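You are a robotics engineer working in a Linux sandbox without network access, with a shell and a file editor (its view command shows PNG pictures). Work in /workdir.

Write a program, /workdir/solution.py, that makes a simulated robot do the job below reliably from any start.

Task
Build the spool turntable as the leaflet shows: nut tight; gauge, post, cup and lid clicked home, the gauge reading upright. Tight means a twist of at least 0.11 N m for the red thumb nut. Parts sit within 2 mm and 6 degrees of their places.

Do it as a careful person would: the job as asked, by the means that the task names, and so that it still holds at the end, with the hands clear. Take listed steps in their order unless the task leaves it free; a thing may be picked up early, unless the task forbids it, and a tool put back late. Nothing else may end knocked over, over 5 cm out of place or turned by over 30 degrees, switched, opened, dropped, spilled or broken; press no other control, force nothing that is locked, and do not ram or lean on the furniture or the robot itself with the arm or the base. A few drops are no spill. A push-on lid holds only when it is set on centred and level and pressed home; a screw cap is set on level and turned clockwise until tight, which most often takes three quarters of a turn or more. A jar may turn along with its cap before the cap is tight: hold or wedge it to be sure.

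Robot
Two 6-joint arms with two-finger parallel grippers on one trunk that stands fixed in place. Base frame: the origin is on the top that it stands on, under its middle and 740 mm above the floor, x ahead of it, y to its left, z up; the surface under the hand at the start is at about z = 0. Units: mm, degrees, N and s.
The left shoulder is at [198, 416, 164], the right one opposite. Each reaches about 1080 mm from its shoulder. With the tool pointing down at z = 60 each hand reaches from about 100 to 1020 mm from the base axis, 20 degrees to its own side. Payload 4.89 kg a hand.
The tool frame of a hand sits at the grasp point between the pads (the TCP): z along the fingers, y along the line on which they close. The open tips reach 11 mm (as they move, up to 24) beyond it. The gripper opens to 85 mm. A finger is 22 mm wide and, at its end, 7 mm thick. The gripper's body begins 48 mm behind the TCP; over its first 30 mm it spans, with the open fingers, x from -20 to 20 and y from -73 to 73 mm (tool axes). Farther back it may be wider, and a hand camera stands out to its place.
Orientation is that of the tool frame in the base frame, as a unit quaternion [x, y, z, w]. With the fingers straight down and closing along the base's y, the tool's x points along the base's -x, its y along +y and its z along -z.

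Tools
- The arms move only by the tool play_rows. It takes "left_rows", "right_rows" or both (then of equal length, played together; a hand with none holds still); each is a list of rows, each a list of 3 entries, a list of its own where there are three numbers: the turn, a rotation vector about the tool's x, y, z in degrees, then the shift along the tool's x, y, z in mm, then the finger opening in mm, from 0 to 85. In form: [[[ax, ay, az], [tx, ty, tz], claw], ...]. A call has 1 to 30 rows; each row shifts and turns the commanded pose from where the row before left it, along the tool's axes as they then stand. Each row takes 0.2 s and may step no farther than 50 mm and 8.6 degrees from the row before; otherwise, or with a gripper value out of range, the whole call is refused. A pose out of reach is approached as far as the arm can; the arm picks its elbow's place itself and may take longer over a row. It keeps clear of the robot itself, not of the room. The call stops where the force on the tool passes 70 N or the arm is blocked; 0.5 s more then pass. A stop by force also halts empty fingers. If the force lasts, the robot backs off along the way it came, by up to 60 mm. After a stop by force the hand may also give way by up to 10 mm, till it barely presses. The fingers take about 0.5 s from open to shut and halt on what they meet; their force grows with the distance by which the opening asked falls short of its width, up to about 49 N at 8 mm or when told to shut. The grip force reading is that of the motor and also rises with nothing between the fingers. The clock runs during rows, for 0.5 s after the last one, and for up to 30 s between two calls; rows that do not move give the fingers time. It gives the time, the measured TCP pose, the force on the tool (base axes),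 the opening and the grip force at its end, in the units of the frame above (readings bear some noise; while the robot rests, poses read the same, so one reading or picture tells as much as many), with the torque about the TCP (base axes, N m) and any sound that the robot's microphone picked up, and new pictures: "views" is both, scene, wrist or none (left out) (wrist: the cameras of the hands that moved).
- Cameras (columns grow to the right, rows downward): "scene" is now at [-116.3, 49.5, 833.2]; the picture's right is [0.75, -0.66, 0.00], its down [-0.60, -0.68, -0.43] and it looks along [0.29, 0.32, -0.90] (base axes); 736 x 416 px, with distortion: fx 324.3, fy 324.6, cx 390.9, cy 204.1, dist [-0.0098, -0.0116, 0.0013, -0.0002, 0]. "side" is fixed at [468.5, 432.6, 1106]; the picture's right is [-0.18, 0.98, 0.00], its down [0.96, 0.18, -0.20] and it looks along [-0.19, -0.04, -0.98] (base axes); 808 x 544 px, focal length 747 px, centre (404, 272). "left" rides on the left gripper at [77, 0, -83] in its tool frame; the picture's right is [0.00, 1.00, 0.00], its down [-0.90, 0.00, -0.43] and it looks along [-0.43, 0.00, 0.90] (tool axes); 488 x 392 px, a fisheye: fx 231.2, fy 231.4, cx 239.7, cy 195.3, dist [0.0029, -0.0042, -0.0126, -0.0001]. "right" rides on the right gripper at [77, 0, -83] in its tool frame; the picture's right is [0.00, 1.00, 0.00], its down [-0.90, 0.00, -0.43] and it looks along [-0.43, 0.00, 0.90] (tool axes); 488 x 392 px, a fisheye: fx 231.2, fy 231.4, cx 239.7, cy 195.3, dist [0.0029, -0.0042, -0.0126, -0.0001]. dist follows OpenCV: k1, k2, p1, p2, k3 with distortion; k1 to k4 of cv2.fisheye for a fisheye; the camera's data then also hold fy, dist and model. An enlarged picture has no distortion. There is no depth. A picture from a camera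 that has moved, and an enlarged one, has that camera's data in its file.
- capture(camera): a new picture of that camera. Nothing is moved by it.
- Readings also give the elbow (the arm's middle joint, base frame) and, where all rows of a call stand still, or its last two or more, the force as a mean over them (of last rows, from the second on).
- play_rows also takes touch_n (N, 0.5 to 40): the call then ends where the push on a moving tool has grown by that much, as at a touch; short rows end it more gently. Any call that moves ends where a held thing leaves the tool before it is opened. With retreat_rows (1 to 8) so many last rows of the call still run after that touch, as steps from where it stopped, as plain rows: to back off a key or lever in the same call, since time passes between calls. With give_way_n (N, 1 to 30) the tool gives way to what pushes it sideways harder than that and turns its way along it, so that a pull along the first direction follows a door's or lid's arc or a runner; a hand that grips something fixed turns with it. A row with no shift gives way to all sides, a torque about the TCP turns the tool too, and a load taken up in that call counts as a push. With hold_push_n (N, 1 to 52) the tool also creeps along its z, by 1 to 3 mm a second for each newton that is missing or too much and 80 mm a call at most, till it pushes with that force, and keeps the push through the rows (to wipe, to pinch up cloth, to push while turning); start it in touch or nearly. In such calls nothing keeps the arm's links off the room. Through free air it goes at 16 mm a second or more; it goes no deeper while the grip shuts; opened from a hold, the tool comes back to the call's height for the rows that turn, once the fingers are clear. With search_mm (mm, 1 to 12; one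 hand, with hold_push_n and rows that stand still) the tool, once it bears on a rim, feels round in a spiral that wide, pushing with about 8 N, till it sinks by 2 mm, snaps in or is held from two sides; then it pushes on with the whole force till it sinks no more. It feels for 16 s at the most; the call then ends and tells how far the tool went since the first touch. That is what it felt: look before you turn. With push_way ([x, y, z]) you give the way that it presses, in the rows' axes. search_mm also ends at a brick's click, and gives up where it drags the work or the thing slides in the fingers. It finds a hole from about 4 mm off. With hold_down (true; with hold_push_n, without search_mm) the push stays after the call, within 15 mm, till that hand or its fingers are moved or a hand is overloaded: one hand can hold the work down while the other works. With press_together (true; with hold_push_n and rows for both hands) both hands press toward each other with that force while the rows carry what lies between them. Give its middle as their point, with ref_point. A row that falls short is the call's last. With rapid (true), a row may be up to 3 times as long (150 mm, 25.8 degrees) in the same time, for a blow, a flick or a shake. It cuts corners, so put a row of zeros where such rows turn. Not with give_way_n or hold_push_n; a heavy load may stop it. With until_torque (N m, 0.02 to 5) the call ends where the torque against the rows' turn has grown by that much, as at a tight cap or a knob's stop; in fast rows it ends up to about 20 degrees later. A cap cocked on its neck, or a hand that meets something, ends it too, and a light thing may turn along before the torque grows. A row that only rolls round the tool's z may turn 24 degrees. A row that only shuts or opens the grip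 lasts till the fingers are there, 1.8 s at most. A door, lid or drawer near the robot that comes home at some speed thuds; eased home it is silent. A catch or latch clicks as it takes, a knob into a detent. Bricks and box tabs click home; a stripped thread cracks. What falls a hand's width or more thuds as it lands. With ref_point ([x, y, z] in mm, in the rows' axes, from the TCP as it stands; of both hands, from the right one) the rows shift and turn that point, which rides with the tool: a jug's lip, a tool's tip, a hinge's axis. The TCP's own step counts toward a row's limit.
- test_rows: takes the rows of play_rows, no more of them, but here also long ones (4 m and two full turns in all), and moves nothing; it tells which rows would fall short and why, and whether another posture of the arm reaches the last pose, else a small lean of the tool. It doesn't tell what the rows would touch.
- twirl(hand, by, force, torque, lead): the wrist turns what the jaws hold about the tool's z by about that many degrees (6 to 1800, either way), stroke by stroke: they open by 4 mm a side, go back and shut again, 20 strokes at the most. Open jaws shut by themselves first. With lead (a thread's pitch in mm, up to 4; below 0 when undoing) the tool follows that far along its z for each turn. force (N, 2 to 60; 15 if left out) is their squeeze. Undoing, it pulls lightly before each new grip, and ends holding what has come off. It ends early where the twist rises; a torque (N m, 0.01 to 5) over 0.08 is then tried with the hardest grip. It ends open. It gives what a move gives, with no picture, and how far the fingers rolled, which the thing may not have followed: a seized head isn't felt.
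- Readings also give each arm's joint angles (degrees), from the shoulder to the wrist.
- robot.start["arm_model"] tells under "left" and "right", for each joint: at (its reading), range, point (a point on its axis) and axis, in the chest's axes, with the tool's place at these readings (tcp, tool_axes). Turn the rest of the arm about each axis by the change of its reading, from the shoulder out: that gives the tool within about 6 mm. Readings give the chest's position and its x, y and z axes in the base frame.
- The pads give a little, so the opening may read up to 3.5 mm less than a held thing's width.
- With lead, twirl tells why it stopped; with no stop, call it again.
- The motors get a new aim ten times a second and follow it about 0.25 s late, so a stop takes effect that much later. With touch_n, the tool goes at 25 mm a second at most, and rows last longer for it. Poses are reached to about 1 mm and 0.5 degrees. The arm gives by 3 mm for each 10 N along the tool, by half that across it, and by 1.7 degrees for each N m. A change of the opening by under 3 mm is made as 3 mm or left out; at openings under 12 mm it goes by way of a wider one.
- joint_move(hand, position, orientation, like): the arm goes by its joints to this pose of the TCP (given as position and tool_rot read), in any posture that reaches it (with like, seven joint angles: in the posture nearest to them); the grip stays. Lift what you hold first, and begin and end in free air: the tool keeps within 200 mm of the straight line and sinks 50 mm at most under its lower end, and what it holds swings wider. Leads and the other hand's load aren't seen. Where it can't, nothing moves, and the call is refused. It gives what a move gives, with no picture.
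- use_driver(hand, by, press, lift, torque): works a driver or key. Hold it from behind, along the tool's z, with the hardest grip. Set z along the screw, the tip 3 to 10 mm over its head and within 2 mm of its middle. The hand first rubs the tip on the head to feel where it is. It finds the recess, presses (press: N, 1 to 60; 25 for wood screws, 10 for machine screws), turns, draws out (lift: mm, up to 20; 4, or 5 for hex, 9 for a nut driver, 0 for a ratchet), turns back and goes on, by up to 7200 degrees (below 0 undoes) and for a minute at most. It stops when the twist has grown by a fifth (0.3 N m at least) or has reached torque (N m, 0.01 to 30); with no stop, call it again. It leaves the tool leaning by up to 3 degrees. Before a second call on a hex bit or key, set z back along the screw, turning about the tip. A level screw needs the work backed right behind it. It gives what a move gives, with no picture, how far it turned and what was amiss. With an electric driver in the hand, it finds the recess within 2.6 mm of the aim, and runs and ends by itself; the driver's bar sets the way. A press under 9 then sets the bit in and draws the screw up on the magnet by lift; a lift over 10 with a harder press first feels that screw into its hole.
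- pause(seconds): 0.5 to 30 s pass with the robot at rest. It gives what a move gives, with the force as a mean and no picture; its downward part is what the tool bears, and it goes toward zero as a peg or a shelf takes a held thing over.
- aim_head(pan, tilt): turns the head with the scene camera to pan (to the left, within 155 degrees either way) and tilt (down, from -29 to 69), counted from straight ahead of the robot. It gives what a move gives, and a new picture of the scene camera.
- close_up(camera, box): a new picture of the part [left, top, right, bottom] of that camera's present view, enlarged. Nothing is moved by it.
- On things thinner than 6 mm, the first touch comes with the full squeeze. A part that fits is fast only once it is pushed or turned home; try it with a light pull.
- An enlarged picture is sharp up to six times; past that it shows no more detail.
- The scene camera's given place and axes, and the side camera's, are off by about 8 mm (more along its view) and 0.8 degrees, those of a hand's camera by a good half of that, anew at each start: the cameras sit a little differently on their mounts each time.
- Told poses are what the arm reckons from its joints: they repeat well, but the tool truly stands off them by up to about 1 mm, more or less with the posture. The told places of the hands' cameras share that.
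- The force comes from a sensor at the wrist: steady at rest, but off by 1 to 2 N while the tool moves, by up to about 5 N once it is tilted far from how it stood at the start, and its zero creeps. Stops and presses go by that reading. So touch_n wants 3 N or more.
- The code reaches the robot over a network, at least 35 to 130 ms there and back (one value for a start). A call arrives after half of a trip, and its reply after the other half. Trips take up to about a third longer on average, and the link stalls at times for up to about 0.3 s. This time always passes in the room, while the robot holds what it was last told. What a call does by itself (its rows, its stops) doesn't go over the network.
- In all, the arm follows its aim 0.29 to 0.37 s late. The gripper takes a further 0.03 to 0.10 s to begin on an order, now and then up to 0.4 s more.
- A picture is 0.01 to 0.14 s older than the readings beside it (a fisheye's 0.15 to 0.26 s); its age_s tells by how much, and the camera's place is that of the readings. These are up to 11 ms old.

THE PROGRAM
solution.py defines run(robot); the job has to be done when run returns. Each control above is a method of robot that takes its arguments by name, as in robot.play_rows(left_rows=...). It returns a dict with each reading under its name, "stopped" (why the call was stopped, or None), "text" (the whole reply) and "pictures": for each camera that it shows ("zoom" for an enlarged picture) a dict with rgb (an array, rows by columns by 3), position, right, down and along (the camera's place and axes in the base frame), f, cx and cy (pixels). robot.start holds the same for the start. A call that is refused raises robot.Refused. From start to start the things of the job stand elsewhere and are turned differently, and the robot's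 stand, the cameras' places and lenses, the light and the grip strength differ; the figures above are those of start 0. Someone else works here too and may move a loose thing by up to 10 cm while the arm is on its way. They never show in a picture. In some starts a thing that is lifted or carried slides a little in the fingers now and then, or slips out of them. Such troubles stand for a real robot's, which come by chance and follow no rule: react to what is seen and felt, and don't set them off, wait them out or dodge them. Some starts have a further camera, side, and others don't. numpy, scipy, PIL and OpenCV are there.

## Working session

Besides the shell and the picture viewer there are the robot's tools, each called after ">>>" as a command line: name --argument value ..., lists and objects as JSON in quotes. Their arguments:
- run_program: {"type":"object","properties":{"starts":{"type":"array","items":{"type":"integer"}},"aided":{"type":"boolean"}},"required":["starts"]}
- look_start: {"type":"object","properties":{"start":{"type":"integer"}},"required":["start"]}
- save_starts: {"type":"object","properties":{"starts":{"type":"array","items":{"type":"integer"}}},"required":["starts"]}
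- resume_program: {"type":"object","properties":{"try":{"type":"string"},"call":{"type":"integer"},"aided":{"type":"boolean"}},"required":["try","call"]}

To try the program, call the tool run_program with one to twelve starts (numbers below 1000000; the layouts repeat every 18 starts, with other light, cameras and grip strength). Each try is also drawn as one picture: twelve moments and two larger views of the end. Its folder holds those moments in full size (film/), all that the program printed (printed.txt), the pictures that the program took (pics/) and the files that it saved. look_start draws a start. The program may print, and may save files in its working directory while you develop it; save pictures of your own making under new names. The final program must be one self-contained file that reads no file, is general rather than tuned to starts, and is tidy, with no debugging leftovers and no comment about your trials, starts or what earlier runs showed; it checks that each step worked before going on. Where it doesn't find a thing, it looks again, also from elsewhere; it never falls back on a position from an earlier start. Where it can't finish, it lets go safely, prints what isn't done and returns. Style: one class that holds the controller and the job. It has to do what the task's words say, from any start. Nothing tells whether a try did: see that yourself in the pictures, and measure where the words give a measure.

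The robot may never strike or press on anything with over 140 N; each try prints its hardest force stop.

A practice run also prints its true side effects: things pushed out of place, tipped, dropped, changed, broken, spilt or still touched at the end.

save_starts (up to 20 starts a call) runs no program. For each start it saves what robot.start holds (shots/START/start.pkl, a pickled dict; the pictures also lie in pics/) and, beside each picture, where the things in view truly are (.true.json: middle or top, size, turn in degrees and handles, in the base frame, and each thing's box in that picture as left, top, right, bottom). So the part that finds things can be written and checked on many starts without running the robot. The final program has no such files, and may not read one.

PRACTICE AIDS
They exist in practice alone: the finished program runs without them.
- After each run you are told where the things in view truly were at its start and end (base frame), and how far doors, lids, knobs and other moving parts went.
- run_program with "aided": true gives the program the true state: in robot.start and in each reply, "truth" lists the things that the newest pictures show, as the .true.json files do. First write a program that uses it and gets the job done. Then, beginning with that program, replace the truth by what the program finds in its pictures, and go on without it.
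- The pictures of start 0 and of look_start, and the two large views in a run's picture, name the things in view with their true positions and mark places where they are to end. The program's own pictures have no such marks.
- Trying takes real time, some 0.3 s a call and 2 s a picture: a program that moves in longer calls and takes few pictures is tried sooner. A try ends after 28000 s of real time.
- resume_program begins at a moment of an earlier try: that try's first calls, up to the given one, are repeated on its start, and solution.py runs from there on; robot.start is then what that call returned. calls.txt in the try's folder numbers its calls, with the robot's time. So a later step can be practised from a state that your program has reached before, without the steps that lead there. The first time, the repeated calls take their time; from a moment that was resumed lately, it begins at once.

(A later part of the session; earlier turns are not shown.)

```bash
cd /workdir/dev && cat p3_find.py
```

```text
    def known(self, kind):
        return next((item for item in self.things if item.kind == kind), None)

    def fit_on_table(self, view, subjects, shift, swing=0.0):
        """Matches things that stand upright, within a shift and a turn. A loose cage or
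        gauge may be turned any way."""
        first = subjects[0]
        if first.kind in ("cage", "gauge") and first.on is None:
            self.match([view], subjects, ON_TABLE, (shift, shift))
            trials = [thing(first.kind, first.pos, turn([0, 0, yaw]) @ first.rot)
                      for yaw in range(0, min(180, first.shape.repeat), 20)]
            first.rot = max(trials, key=lambda each: self.match(
                [view], [each], ON_TABLE_TURNING, (1.5, 1.5, 12))).rot
            if first.kind == "gauge" and figures_on_top(view, first) < 0:
                first.rot = turn([0, 0, 180]) @ first.rot
            shift, swing = 1.5, 2
        if swing and first.shape.repeat:
            return self.match([view], subjects, ON_TABLE_TURNING, (shift, shift, swing))
        return self.match([view], subjects, ON_TABLE, (shift, shift))

    def has_room(self, item):
        """Whether a thing could stand where it seems to, beside the known ones."""
        inner = min(item.shape.plate.half) if item.shape.reach > 60 else item.shape.reach
        points = np.vstack([ring(item.pos, share * inner, 1, 8)[0] for share in (0.1, 0.7)])
        return all(gaps(other, points).min() > 0 for other in self.things)

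    def spot(self, subjects, views, around, reach):
        """Moves a thing, with all it carries, to its best sighting round a point.
        Returns whether there is a good one."""
        first = subjects[0]
        guesses = [(suits, place, view) for view in views
                   for suits, place in likely_places(view, first.kind, around, reach)
                   if self.has_room(place)]
        best, least = None, 0.3
        for suits, place, view in sorted(guesses, key=lambda guess: -guess[0])[:10]:
            for half_turn in (0, 180) if first.kind == "base" else (0,):
                copies = [Record(**vars(item)) for item in subjects]
                move_together(copies, place.pos - first.pos,
                              turn([0, 0, half_turn]) @ place.rot @ first.rot.T)
                score = self.fit_on_table(view, copies, max(12, first.shape.reach / 9), 7)
                score *= self.colour_share(view, copies) * np.sqrt(suits)
                if score > least and self.has_room(copies[0]):
                    best, least = copies[0], score
        self.note('spot', first.kind, least, best.pos if best else None)
        if best:
            move_together(subjects, best.pos - first.pos, best.rot @ first.rot.T)
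        return best is not None

    def overlook(self, hand, places):
        """Pictures from above the places, each given as x, y and the tool's yaw."""
        self.bring_in(hand)
        views = []
        for x, y, yaw in places:
            with suppress(LookupError):
                self.travel(hand, np.array([x, y, 285.0]), stance(yaw), 85, TALLEST + 60)
                views.append(self.look(hand))
        return views

    def take_stock(self, views, kinds):
        """Adds the things of these kinds that the views show; returns the kinds not found."""
        missing = []
        for kind in kinds:
            item = thing(kind, np.zeros(3))
            around, reach = ((520, 450), 100) if kind == "leaflet" else (TABLE_MIDDLE, 480)
            if self.spot([item], views, around, reach):
                self.things.append(item)
                if kind == "leaflet":
                    self.walls[0] = item.pos[0] + 130
            else:
                missing.append(kind)
        return missing

    def search(self, hand, kinds, views=()):
        """Finds things of these kinds in the views, or else from further lookouts."""
        missing = self.take_stock(views, kinds) if views else kinds
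        for each in sorted(SIDES, key=lambda name: name != hand):
            for places in (LOOKOUTS[each][3:], LOOKOUTS[each][:3]):
                if missing:
                    missing = self.take_stock(self.overlook(each, places), missing)
        for kind in missing:
            if kind in ("leaflet", "base", "tray"):
                raise LookupError(f"the {kind} is not to be seen")
            self.hunt(hand, thing(kind, (*TABLE_MIDDLE, 0)))

    def find_again(self, hand, item):
        """Finds a thing that is no longer where it was, with all that it carries."""
        subjects = self.group(item)
        self.things = [other for other in self.things if all(other is not each for each in subjects)]
        try:
            for each in sorted(SIDES, key=lambda name: name != hand):
                for place in sorted(LOOKOUTS[each], key=lambda at: hypot(*(item.pos[:2] - at[:2]))):
                    if self.spot(subjects, self.overlook(each, [place]), item.pos, 140):
                        return
            raise LookupError(f"the {item.kind} is not to be seen")
        finally:
            self.things += subjects

    def survey(self):
        """Calibrates both cameras and finds the whole kit."""
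        views = []
        for hand, kind in (("right", "gauge"), ("left", "cage")):
            views += self.overlook(hand, LOOKOUTS[hand][:3])
            del self.things[len(FIXTURES):]
            self.take_stock(views, ["leaflet"])
            self.search(hand, [kind], views)
            for tries_left in (2, 1, 0):
                self.bring_in(hand)
                if self.calibrate(hand, self.known(kind)):
                    break
                if not tries_left:
                    raise RuntimeError(f"the {hand} camera could not be calibrated")
                self.find_again(hand, self.known(kind))
            for view in views:
                mount_view(view, self.mount[view.hand])
        del self.things[len(FIXTURES):]
        self.search("left", KIT, views)
        tray = self.known("tray")
        for seat in TRAY_SEATS:
            ball = thing("ball", tray.pos + tray.rot @ (*seat, tray.shape.plate.top))
            ball.on = tray
            self.things.append(ball)

    def face(self, hand, point, swing, pitch, distance):
        """Takes the hand to look along the tool at a point, as nearly as may be from the
        side, slope and distance that are asked."""
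        facing = degrees(atan2(point[1] - 420 * SIDES[hand], point[0] - 60))
        points = hand_points(85)
        changes = product((0, 15, -15, 30, -30, 50, -50, 80, -80, 120, -120), (0, -10, 10, -20, -30), (0, 25, 60))
        for more_swing, more_pitch, further in sorted(changes, key=lambda c: np.abs(c) @ (1, 2.5, 0.6)):
            rot = stance(facing + swing + more_swing, pitch + more_pitch)
            pos = point - (distance + further) * rot[:, 2]
            swept = points @ rot.T + pos
            sight_line = np.linspace(pos + rot @ CAMERA_AT, np.array([*point[:2], TALLEST + 35]), 12)
            if (well_in_reach(hand, pos, rot) and self.misgiving(hand, pos, rot) < 20
                    and swept[:, 2].min() > TALLEST
                    and self.room(swept).min() > 25 and self.room(sight_line).min() > 15):
                with suppress(LookupError):
                    return self.travel(hand, pos, rot, 85, TALLEST + 35)
        raise LookupError(f"the {hand} hand cannot get a view")

    def calibrate(self, hand, mark):
        """Finds how the camera sits on the hand, and the table's height, from several
        views of one part. Returns whether all the views agree."""
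        start, top = mark.pos.copy(), mark.shape.drums[0].top * UP
        sightings, guess = [], np.zeros(9)

        def misses(guess):
            for view, _ in sightings:
                mount_view(view, guess[:6])
            return np.ravel([seen - (start + top + guess[6:] - view.eye) @ view.axes
                             for view, seen in sightings])

        for wish in CALIBRATION_VIEWS:
            self.face(hand, start + mark.shape.top * UP, *wish)
            view = self.look(hand, middle_of(mark), mark.shape.reach + 18)
            if not sightings:
                self.fit_on_table(view, [mark], 16)
            self.match([view], [mark], IN_SPACE, (10, 10, 14))
            score = self.match([view], [mark], IN_SPACE_TURNING, (1.5, 1.5, 4, 3))
            self.note('calibrate', score, mark.pos, heading(mark.rot))
            if score < 0.5:
                break
            sightings.append((view, (mark.pos + top - view.eye) @ view.axes))
            now = misses(guess)
            slopes = np.array([100 * (now - misses(guess + nudge)) for nudge in np.eye(9) / 100])
            guess = np.linalg.solve(slopes @ slopes.T + np.diag((SIGHTING_SPREAD / CALIBRATION_SPREAD) ** 2),
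                                    slopes @ (now + guess @ slopes))
            self.mount[hand], mark.pos = guess[:6], start + guess[6:]
        mark.pos[2] = 0.0
        self.note('mount', guess, np.abs(misses(guess)).reshape(-1, 3).max(1))
        if len(sightings) < len(CALIBRATION_VIEWS) or np.abs(misses(guess)).max() > 7 * SIGHTING_SPREAD:
            self.mount[hand] = np.zeros(6)
            return False
        self.table[hand] += guess[8]
        self.aim[hand] = (self.aim[hand][0] - guess[8] * UP, self.aim[hand][1])
        return True

    # ----------------------------------------------------------------------- finding a lost part

    def surface(self, points):
        """For each point: the height of the flat top under it, and the number of the thing
        that this belongs to (-1 for the table)."""
        heights, owners = np.zeros(points.shape[:-1]), np.full(points.shape[:-1], -1)
        for number, item in enumerate(self.things):
            if item.kind in ("base", "tray", *DISCS):
                local, form = ((points - item.pos) @ item.rot)[..., :2], item.shape
                if form.plate:
                    tops = [((np.abs(local) < form.plate.half).all(-1), form.plate.top)]
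                else:
                    solid = np.all([np.linalg.norm(local - d.at, axis=-1) >= d.bore for d in form.drums], 0)
                    tops = [(solid & (np.linalg.norm(local, axis=-1) < d.radius), d.top) for d in form.drums]
                for inside, top in tops:
                    higher = inside & (heights < item.pos[2] + top)
                    heights[higher], owners[higher] = item.pos[2] + top, number
        return heights, owners

    def in_the_open(self, view, points):
        """Which points are in sight with no known thing even near the line to them."""
        seen = self.in_sight(view, points, []) & (points[:, 1] > KIT_BORDER)
        for height in (3, 8, 14, 21, 30, 40, 52, 66):
            rays = view.eye - points[seen]
            seen[seen] = self.room(points[seen] + rays * height / rays[:, 2:]) > 2.5
        for ball in (item for item in self.things if item.kind == "ball"):
            rays = points[seen] - view.eye
            aside = np.cross(rays, middle_of(ball) - view.eye)
            seen[seen] = np.linalg.norm(aside, axis=1) > (BALL_RADIUS + 3) * np.linalg.norm(rays, axis=1)
        return seen

    def strangers(self, view, part, around, reach, cell=2.0):
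        """The middles of the patches round a point that no known thing explains and that
        might be this part, the likeliest first."""
        form, steps = part.shape, np.arange(-reach, reach, cell)
        ground = np.dstack([*np.meshgrid(around[0] + steps, around[1] + steps), np.zeros((len(steps),) * 2)])
        ground[..., 2], owners = self.surface(ground)
        outer, height = hypot(form.reach, form.top / 2) + 5, min(form.reach, form.top / 2)
        if part.kind == "ball":
            ground += BALL_RADIUS * UP
            seen, scores = self.in_the_open(view, ground.reshape(-1, 3)), np.zeros(owners.shape)
            scores.flat[seen] = shine(view, ground.reshape(-1, 3)[seen]) - 1.15 if seen.any() else 0
        else:
            pixels = project(view, ground)
            seen = self.in_the_open(view, ground.reshape(-1, 3) + 0.2 * UP).reshape(owners.shape)
            suits = sample(colour_mask(view, form.colour), pixels) * seen
            light = sample(view.soft.max(2) ** 2, pixels)
            for number in np.unique(owners[seen & (owners >= 0)]):
                cells = seen & (owners == number)
                if suits[cells].mean() > 0.6:
                    suits[cells] = light[cells] > 1.5 * np.median(light[cells])
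            if form.colour == "grey":
                cells = seen & (owners < 0)
                suits[cells] = 1 - sample(colour_mask(view, "mat"), pixels)[cells]
            offsets = np.arange(-(outer + 10) // cell, (outer + 10) // cell + 1) * cell
            radii = np.hypot(*np.meshgrid(offsets, offsets))
            inside, rim = (cv2.filter2D(suits, -1, mask / mask.sum(), borderType=cv2.BORDER_CONSTANT)
                           for mask in (radii < 0.85 * form.reach, (radii > outer) & (radii < outer + 10)))
            scores, rays = inside * (1 - 1.5 * rim), view.eye - ground
            ground += rays * height / rays[..., 2:]
        found = []
        while len(found) < 10 and scores.max() > 0.2:
            row, column = np.unravel_index(scores.argmax(), scores.shape)
            found.append(ground[row, column])
            self.note('stranger', found[-1], float(scores.max()))
            cv2.circle(scores, (int(column), int(row)), int(outer / cell), 0, -1)
        return found

    def likeness(self, views, part, score):
        """An edge score, marked down if the part lacks its colour or cuts into its floor."""
        points = skin(part.shape) @ part.rot.T + part.pos
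        sunk = (self.surface(points)[0] - points[:, 2]).clip(0).mean() + max(0, -2 - points[:, 2].min())
        points += 0.3 * (middle_of(part) - points)
        shares = [sample(colour_mask(view, part.shape.colour), project(view, points)[None]).mean()
                  for view in views]
        return score * min(1, 2.5 * np.mean(shares)) - 0.05 * sunk

    def feel_for(self, hand, ball):
        """Whether the shut fingertips meet a ball in a pocket. Seen from aside, the race that
        shows in an empty pocket looks much the same."""
        poses = []
        for yaw, pitch in product(range(0, 360, 45), PITCHES):
            tip, rot = ball.pos + (8 + 11 * abs(sin(radians(pitch)))) * UP, stance(yaw, pitch)
            poses.append((tip - tip_length(0) * rot[:, 2], rot))
        efforts = [self.effort(hand, *pose, 0, TALLEST) for pose in poses]
        if min(efforts) == np.inf:
            raise LookupError("the pocket is out of reach")
        pos, rot = poses[np.argmin(efforts)]
        self.travel(hand, pos + 22 * UP, rot, 0, TALLEST + 25)
        met = self.play(hand, [(pos, rot)], pace=2, rest=2, touch_n=4)
        self.note('felt for', bool(met), self.pose(hand)[0] - pos)
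        self.rise(hand, 22)
        return met is not None

    def look_from_two_sides(self, hand, part, point):
        views = []
        for swing in (-45, 45):
            self.face(hand, point, swing, 0, 75)
            views.append(self.look(hand, point, hypot(part.shape.reach, part.shape.top / 2) + 18))
        return views

    def make_out_ball(self, hand, ball, guess):
        """Whether a ball lies near a point; if so, finds just where."""
        views = self.look_from_two_sides(hand, ball, guess)
        middle = (self.strangers(views[-1], ball, guess, 12, 0.5) or [guess])[0]
        ball.pos, ball.rot = middle - BALL_RADIUS * UP, np.eye(3)
        self.match(views, [ball], IN_SPACE, (4, 4, 4))
        ball.pos[2] = self.surface(ball.pos[None])[0][0]
        score = self.match(views, [ball], ON_TABLE, (2, 2))
        self.note('made out', ball.kind, score, ball.pos, [shine(view, ball.pos[None] + 8 * UP) for view in views])
        for pocket in (self.goal(step) for step in self.undone() if step.kind == "ball"):
            if hypot(*(ball.pos - pocket)[:2]) < 6:
                ball.pos = pocket
                return self.feel_for(hand, ball)
        return score > 0.2 and all(gleams(view, ball) for view in views)

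    def best_lie(self, views, part, guess):
        """Matches a part near a point from all the ways it may have fallen; keeps the best."""
        results, floor = [], self.surface(guess[None])[0][0]
        for spin in ways_to_fall(part.kind):
            part.rot = turn(spin)
            part.pos = guess - part.shape.top / 2 * part.rot[:, 2]
            if any(spin):
                part.pos[2] = max(part.pos[2], floor - (skin(part.shape) @ part.rot[2]).min())
            self.match(views, [part], IN_SPACE, (14, 14, 14))
            if not any(spin):
                self.fit_on_table(views[-1], [part], 2)
            score = self.match(views, [part], tipping(part), (3, 3, 3, 18, 18))
            results.append((self.likeness(views, part, score), part.pos, part.rot))
        score, part.pos, part.rot = max(results, key=lambda each: each[0] + 0.08 * (tilt_of(each[2]) < 6))
        self.note('made out', part.kind, score, part.pos, part.rot[:, 2], sorted({(round(float(r[0]), 2), 10 * round(tilt_of(r[2]) / 10)) for r in results})[::-1][:5])
        return score

    def make_out(self, hand, part, guess):
        """Whether a part lies near a point; if so, finds just where and how."""
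        if part.kind == "ball":
            return self.make_out_ball(hand, part, guess)
        for _ in range(2):
            views = self.look_from_two_sides(hand, part, guess)
            score = self.best_lie(views, part, guess)
            if score < 0.2 or np.linalg.norm(middle_of(part) - guess) < 12 + part.shape.reach / 4:
                break
            guess = middle_of(part)
        other = turned_over(part)
        if (part.kind in REVERSIBLE and part.rot[2, 2] < 0 or part.kind in TELLTALES
                and sum(telltale(view, other) - telltale(view, part) for view in views) > 0):
            part.pos, part.rot = other.pos, other.rot
            self.note('turned over')
        if tilt_of(part.rot) < 6:
            part.rot = np.eye(3)
            self.fit_on_table(views[-1], [part], 2)
        return score > 0.33

    def hunt(self, hand, part, guesses=()):
        """Finds a part wherever and however it lies: at the guessed middles, round its last
        known place, or else anywhere on the table."""
        last, tried = (part.pos, part.rot), []
        around = part.pos * [1, 1, 0] + 20 * UP
        outlooks = [(each, place) for each in sorted(SIDES, key=lambda name: name != hand) for place
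                    in [-40, 50] + sorted(LOOKOUTS[each], key=lambda at: hypot(*(around[:2] - at[:2])))]
        self.things = [item for item in self.things if item is not part]
        try:
            for hand, place in outlooks:
                with suppress(LookupError):
                    if place in LOOKOUTS[hand]:
                        view, reach = self.overlook(hand, [place])[0], 280
                        around = np.array([*place[:2], 20.0])
                    else:
                        self.bring_in(hand)
                        self.face(hand, last[0] * [1, 1, 0], place, -10, 150)
                        view, reach, around = self.look(hand), 190, last[0]
                    self.note('outlook', hand, place)
                    for guess in [*guesses, *self.strangers(view, part, around, reach)]:
                        if (self.room(guess[None])[0] > -4
                                and all(np.linalg.norm(guess - other) > 10 for other in tried)):
                            with suppress(LookupError):
                                if self.make_out(hand, part, guess) and all(
                                        hypot(*(middle_of(twin) - middle_of(part))[:2]) > part.shape.reach
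                                        for twin in self.things if twin.kind == part.kind):
                                    floor = self.surface(skin(part.shape) + part.pos)[0].max()
                                    if not tilt_of(part.rot) and abs(part.pos[2] - floor) < 4:
                                        part.pos[2] = floor
                                    return
                                tried.append(guess)
            part.pos, part.rot = last
            raise LookupError(f"the {part.kind} is not to be seen")
        finally:
            self.things.append(part)

    def note(self, *words):
        pass
```

```bash
cd /workdir/dev && cat p2_core.py
```

```text
# --------------------------------------------------------------------------- the job

TALLEST = 70.0
CLEARANCE, LOAD_CLEARANCE, DOUBTFUL_CLEARANCE = 7.0, 11.0, 22.0
ATTEMPTS = 10
STANDBY = {"left": ((250.0, 820.0, 280.0), 65.0), "right": ((330.0, 60.0, 280.0), 45.0)}
PARKING = {"left": ((-333.0, 695.0, 330.0), 145.0), "right": ((360.0, -230.0, 330.0), 20.0)}

TABLE_MIDDLE = (300, 440)
KIT_BORDER = -120
FREE_PLACES = list(product(range(100, 461, 20), range(-40, 861, 20)))
LOOKOUTS = {
    "left": [(130, 760, 30), (390, 720, 0), (380, 450, 0), (480, 820, 20), (250, 850, 90)],
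    "right": [(380, 130, 0), (130, 130, 0), (320, 290, 50), (480, 60, 30), (250, 60, 90)],
}
CALIBRATION_VIEWS = [(0, 0, 150), (0, -30, 80), (75, 0, 70), (40, 22, 90), (-40, 22, 90), (-75, 0, 70)]
# How far a calibration's unknowns commonly stray: the camera's shift and turn on the hand,
# then the shift of the part that is looked at, whose height is that of the table.
CALIBRATION_SPREAD, SIGHTING_SPREAD = np.array([3, 3, 6, 0.3, 0.3, 0.3, 50, 50, 0.4]), 0.2
KIT = ("leaflet base tray spool platter race cage gauge pod pod cup lid felt nut post").split()


class TurntableBuilder:
    """Looks, moves and builds. A move that goes wrong raises RuntimeError; a thing, a view
    or a way that can't be found raises LookupError."""

    def __init__(self, robot):
        self.robot = robot
        self.troubles = (RuntimeError, LookupError, robot.Refused)
        self.state = robot.start
        self.lens = {hand: robot.start["pictures"][hand] for hand in SIDES}
        self.mount = {hand: np.zeros(6) for hand in SIDES}
        self.table = {hand: 0.0 for hand in SIDES}
        self.opening = {hand: 85.0 for hand in SIDES}
        self.aim = {hand: self.pose(hand) for hand in SIDES}
        self.things = [thing(*each) for each in FIXTURES]
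        self.walls = np.array([610.0, 1020.0])
        self.steps = [Record(**vars(step), part=None) for step in STEPS]
        self.tried = []
        self.held = None
        self.clicked = False

    # ----------------------------------------------------------------------- moving

    def call(self, name, **arguments):
        self.state = getattr(self.robot, name)(**arguments)
        sounds = self.state["text"].partition("heard:")[2]
        self.clicked |= "snap" in sounds or "click" in sounds
        return self.state

    def pose(self, hand):
        """The tool's measured place, with heights counted from the table, and its axes."""
        return (np.array(self.state[hand + "_position"]) - self.table[hand] * UP,
                Rotation.from_quat(self.state[hand + "_tool_rot"]).as_matrix())

    def rows(self, hand, path):
        """The rows that lead from the commanded pose through a list of poses."""
        poses = [self.aim[hand]] + path
        return [[turn_between(rot, next_rot).tolist(), ((next_pos - pos) @ rot).tolist(),
                 float(self.opening[hand])]
                for (pos, rot), (next_pos, next_rot) in zip(poses, poses[1:])]

    def play(self, hand, path, pace=40.0, rest=0, **options):
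        """Moves through the poses at up to `pace` a row, then stands for `rest` rows.
        Returns why the robot stopped early, if it did."""
        poses, steps = [self.aim[hand]] + list(path), []
        for (pos, rot), (next_pos, next_rot) in zip(poses, poses[1:]):
            spin = turn_between(rot, next_rot)
            count = int(max(np.linalg.norm(next_pos - pos) / pace, np.linalg.norm(spin) / 8)) + 1
            steps += [(pos + (next_pos - pos) * k / count, rot @ turn(spin * k / count))
                      for k in range(1, count + 1)]
        steps += [poses[-1]] * rest
        for first in range(0, len(steps), 30):
            part = steps[first:first + 30]
            reply = self.call("play_rows", **{hand + "_rows": self.rows(hand, part)}, **options)
            self.aim[hand] = self.pose(hand) if reply["stopped"] else part[-1]
            if self.held and "left the tool" in (reply["stopped"] or ""):
                raise RuntimeError(f"the {self.let_go().kind} slipped out of the fingers")
            if reply["stopped"]:
                return reply["stopped"]
        return None

    def glide(self, hand, path, pace=40.0):
        """Moves through free air and makes sure that the hand arrives."""
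        goal_pos, goal_rot = path[-1]
        for _ in range(3):
            stopped = self.play(hand, path, pace, rest=3)
            if stopped and "left the tool" not in stopped:
                raise RuntimeError(f"the {hand} hand was stopped: {stopped}")
            pos, rot = self.pose(hand)
            if (np.linalg.norm(pos - goal_pos) < 1.5
                    and np.linalg.norm(turn_between(rot, goal_rot)) < 0.9):
                return
            self.aim[hand] = pos, rot
            if (np.linalg.norm(self.state[hand + "_ft_force"]) > 10
                    or len(path) > 1 and np.linalg.norm(pos - goal_pos) > 25):
                break
            path = path[-1:]
        raise RuntimeError(f"the {hand} hand fell short")

    def set_fingers(self, hand, opening):
        self.opening[hand] = float(np.clip(opening, 0, 85))
        self.play(hand, [], rest=3)
        return self.state[hand + "_width"]

    def follow_hand(self):
        """Puts the held part where the hand has it now, and returns it."""
        pos, rot = self.pose(self.held.hand)
        part = self.held.part
        part.pos, part.rot = pos + rot @ self.held.pos, rot @ self.held.rot
        return part

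    def let_go(self):
        """Counts the part as no longer held, and returns it."""
        part = self.follow_hand()
        part.marks = self.held = None
        return part

    def room(self, points, ignore=()):
        """The distances of points from the table, the walls and all things, up to 40."""
        nearest = np.minimum(points[..., 2], 40)
        nearest = np.minimum(nearest, (self.walls - points[..., :2]).min(-1))
        for item in self.things:
            near = np.linalg.norm(points[..., :2] - item.pos[:2], axis=-1) < item.shape.span + 40
            if near.any() and not any(item is other for other in ignore):
                nearest[near] = np.minimum(nearest[near], gaps(item, points[near]))
        return nearest

    def carried_points(self, hand):
        """Points on the hand and on what it holds, in tool axes."""
        points = [hand_points(self.opening[hand])] if not self.held else []
        points.append(hand_points(self.state[hand + "_width"]))
        if self.held and self.held.hand == hand:
            points.append(skin(self.held.part.shape) @ self.held.rot.T + self.held.pos)
        return np.vstack(points)

    def routes(self, hand, pos, rot, lowest, clearance):
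        """Ways to a pose that keep low but clear of all things, the best ones first."""
        start, start_rot = self.aim[hand]
        way = pos - start
        aside = np.cross(UP, way) / max(hypot(way[0], way[1]), 60)
        homeward = ((400, 420 * SIDES[hand], 0) - start - way / 2) * [1, 1, 0]
        homeward /= np.linalg.norm(homeward) + 1
        bows = sorted([(bow, side * bow * aside) for bow in (15, 30, 50, 80, 130, 220) for side in (1, -1)]
                      + [(bow, bow * homeward) for bow in (0, 50, 100, 200)], key=lambda each: each[0])
        yaw, swing = heading(start_rot), wrap(heading(rot) - heading(start_rot))
        pitch, tipping = pitch_of(start_rot), pitch_of(rot) - pitch_of(start_rot)
        points, ignore = self.carried_points(hand), [self.held.part] if self.held else []
        ends = [self.room(points @ axes.T + place + clearance * UP, ignore).min() - 0.5
                for place, axes in (self.aim[hand], (pos, rot))]
        found = []
        for detour, swing in ((0, swing), (300, swing - np.copysign(360, swing))):
            for bow, bulge in bows:
                found.sort(key=lambda each: each[0])
                while found and found[0][0] <= detour + bow:
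                    yield found.pop(0)[1]
                count = min(26, 2 + int(np.linalg.norm(way) / 12 + bow / 8 + abs(swing) / 12))
                shares = np.linspace(0, 1, count + 1)[:, None]
                places = start + way * shares + bulge * 4 * shares * (1 - shares)
                places[:, 2] = floor = max(lowest, min(start[2], pos[2]))
                axes = [stance(yaw + swing * t, pitch + tipping * t) for t in shares[:, 0]]
                swept = np.array([points @ each.T for each in axes])
                needs = np.min([np.minimum(clearance, least + np.linalg.norm((places - end)[:, :2], axis=1) / 5)
                                for least, end in zip(ends, (start, pos))], axis=0)
                low = np.ones(count + 1, bool)
                while low.any() and places[:, 2].max() < floor + 150:
                    low[low] = self.room(swept[low] + places[low, None], ignore).min(1) < needs[low]
                    places[low, 2] += 4
                heights = np.r_[start[2], places[:, 2], pos[2]]
                places[:, 2] = np.max([heights[:-2], heights[1:-1], heights[2:]], axis=0)
                path = list(zip(places, axes))
                rolls = [wrist_roll(hand, *pose) for pose in path[1:]]
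                if not low.any() and None not in rolls and np.abs(np.diff(rolls)).max() < 90:
                    found.append((detour + bow + (12 if self.held else 5) * (places[:, 2].mean() - floor), path))
        yield from (path for _, path in sorted(found, key=lambda each: each[0]))

    def can_follow(self, hand, path):
        return "fall short" not in self.robot.test_rows(**{hand + "_rows": self.rows(hand, path)})["text"]

    def travel(self, hand, pos, rot, opening=None, lowest=0.0, clearance=CLEARANCE):
        """Takes the hand to a pose by a way that is in reach and clear of all things."""
        if opening is not None:
            self.opening[hand] = float(opening)
        self.tried.append((hand, pos, rot, 20))
        for path in islice(self.routes(hand, pos, rot, lowest, clearance), 12):
            path.append((pos, rot))
            if self.can_follow(hand, path):
                self.glide(hand, path, 16.0 if self.held else 45.0)
                self.tried.pop()
                return
        raise LookupError(f"no clear way for the {hand} hand")

    def misgiving(self, hand, pos, rot):
        """How much poses like this one have failed during the present step."""
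        return sum(weight for other, place, axes, weight in self.tried
                   if hand == other and hypot(*(pos - place)[:2]) < 60 and np.trace(rot.T @ axes) > 2.9)

    def park(self, hand):
        if np.linalg.norm(self.aim[hand][0] - PARKING[hand][0]) > 5:
            for place, yaw in (STANDBY[hand], PARKING[hand]):
                self.travel(hand, np.array(place), stance(yaw), lowest=TALLEST + 60)

    def bring_in(self, hand):
        """Gets the other arm out of the way and this one over the work."""
        self.park("right" if hand == "left" else "left")
        if np.linalg.norm(self.aim[hand][0] - PARKING[hand][0]) < 5:
            self.travel(hand, np.array(STANDBY[hand][0]), stance(STANDBY[hand][1]))

    # ----------------------------------------------------------------------- seeing

    def look(self, hand, at=None, radius=0.0):
        """A picture of the hand's camera; enlarged round a point if one is given."""
        pos, rot = self.pose(hand)
        lens = self.lens[hand]
        view = Record(hand=hand, pos=pos, rot=rot, opening=self.state[hand + "_width"],
                      focal=np.array([lens["f"], lens["fy"]]), dist=lens["dist"],
                      centre=np.array([lens["cx"], lens["cy"]]), field=None, colours=None)
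        mount_view(view, self.mount[hand])
        if at is None:
            picture = self.robot.capture(camera=hand)["pictures"][hand]
        else:
            size = np.array(lens["rgb"].shape[1::-1])
            half = int(np.clip(1.1 * lens["f"] * radius / np.linalg.norm(at - view.eye), 44, 150))
            middle = np.clip(project(view, at), half, size - half).astype(int)
            box = [*(middle - half).tolist(), *(middle + half).tolist()]
            picture = self.robot.close_up(camera=hand, box=box)["pictures"]["zoom"]
            view.focal, view.dist = np.array([picture["f"]] * 2), None
            view.centre = np.array([picture["cx"], picture["cy"]])
        axes = np.array([picture[name] for name in ("right", "down", "along")]).T
        view.rot = Rotation.from_matrix(axes @ CAMERA_AXES.T).as_matrix()
        view.rgb = np.asarray(picture["rgb"])
        view.soft = np.sqrt(cv2.GaussianBlur(view.rgb.astype(np.float32), (0, 0), 0.8) + 4)
        mount_view(view, self.mount[hand])
        if self.held and self.held.hand == hand:
            self.held.part.pos = pos + view.rot @ self.held.pos
            self.held.part.rot = view.rot @ self.held.rot
        return view

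    def in_sight(self, view, points, subjects):
        """Which points are in the picture and hidden by nothing that is known."""
        seen = in_picture(view, project(view, points)) & ~behind_hand(view, points)
        others = [item for item in self.things if not any(item is each for each in subjects)]
        for item in [each for each in subjects if each.marks is None] + others:
            seen &= ~behind(item, points, view.eye)
        return seen

    def outline(self, view, subjects, ways):
        """The subjects' visible edge points, their pixels and normals, and how the pixels
        move as the subjects move in each of the ways (a shift and a turn each)."""
        step = (12 if view.dist is None else 4) * np.linalg.norm(subjects[0].pos - view.eye) / view.focal[0]
        points, tangents = (np.vstack(each) for each in
                            zip(*(edges(item, view.eye, step) for item in subjects)))
        seen = self.in_sight(view, points, subjects)
        points, tangents = points[seen], tangents[seen]
        pixels = project(view, points)
        along = project(view, points + 0.1 * tangents) - pixels
        normals = along[:, ::-1] * [-1, 1] / (np.linalg.norm(along, axis=1, keepdims=True) + 1e-9)
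        moves = [way[:3] + np.cross(np.radians(way[3:]), points - subjects[0].pos) for way in ways]
        slopes = np.dstack([10 * (project(view, points + 0.1 * move) - pixels) for move in moves])
        return points, pixels, normals, slopes

    def agreement(self, view, subjects):
        """How well the subjects' edges lie on the picture's: 0 by chance, 1 at best."""
        points, pixels, normals, _ = self.outline(view, subjects, ON_TABLE)
        if len(points) < 12:
            return 0.0
        return float(edge_agreement(view, pixels[None], normals, sharpness(view, subjects[0]))[0])

    def match(self, views, subjects, ways, spans):
        """Moves the subjects together, in the given ways and by up to their spans, to
        where their edges lie on the pictures'. Returns how well they then agree."""
        spans, budget = np.array(spans, float), 6000 if len(ways) < 5 else 600

        def outlines():
            found = [(view, *self.outline(view, subjects, ways)) for view in views]
            return [each for each in found if len(each[1]) >= 12]

        def apply(amounts):
            change = amounts @ ways
            move_together(subjects, change[:3], turn(change[3:]))

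        fine, blur = max(sharpness(view, subjects[0]) for view in views), np.inf
        while blur > fine and (shown := outlines()):
            rates = np.sqrt((np.vstack([each[4] for each in shown]) ** 2).sum(1).mean(0))
            blur = max(fine, min(0.6 * blur, (np.prod(2 * spans * rates) / budget) ** (1 / len(ways))))
            counts = np.minimum(np.ceil(spans * rates / blur), 60).astype(int)
            grid = np.stack(np.meshgrid(*(np.arange(-n, n + 1) * span / n for n, span
                                          in zip(counts, spans))), -1).reshape(-1, len(ways))
            scores = 0
            for view, points, pixels, normals, slopes in shown:
                few = slice(None, None, len(points) * len(shown) // 160 + 1)
                shifted = pixels[few] + (slopes[few] @ grid.T.astype(np.float32)).transpose(2, 0, 1)
                scores = scores + edge_agreement(view, shifted, normals[few], blur)
            apply(grid[scores.argmax()])
            spans = np.minimum(spans, (2.5 if len(ways) < 5 else 1.2) * blur / rates)
        for span in (2.5 * fine, 2 * fine, 1.6 * fine):
            equations = []
            for view, _, pixels, normals, slopes in outlines():
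                misses, found = nearest_edges(view, pixels, normals, span)
                equations.append(np.c_[np.einsum("ni,nik->nk", normals, slopes), misses][found])
            if equations:
                equations = np.vstack(equations)
                apply(robust_step(equations[:, :-1], equations[:, -1], 0.6 * fine, 0.2 * rates ** 2))
        return float(np.mean([self.agreement(view, subjects) for view in views]))

    def colour_share(self, view, subjects):
        """The share of the first subject's upper faces that shows its own colour."""
        item = subjects[0]
        if item.shape.drums and item.kind not in ("base", "tray"):
            points = np.vstack([ring(d.at, radius, d.top + 0.2, 3)[0] for d in item.shape.drums
                                for radius in np.arange(d.radius - 2, d.bore + 1, -2.5)])
        else:
            plate = item.shape.plate
            spread = np.array(list(product(np.linspace(-0.9, 0.9, 12), repeat=2)))
            points = np.c_[spread * plate.half, np.full(len(spread), plate.top + 0.2)]
        points = points @ item.rot.T + item.pos
        points = points[self.in_sight(view, points, subjects)]
        if len(points) < 5:
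            return 0.0
        return float(sample(colour_mask(view, item.shape.colour), project(view, points)[None]).mean())

    def group(self, carrier):
        """A thing and all that it carries."""
        return [carrier] + [item for item in self.things if item.on is carrier]
```

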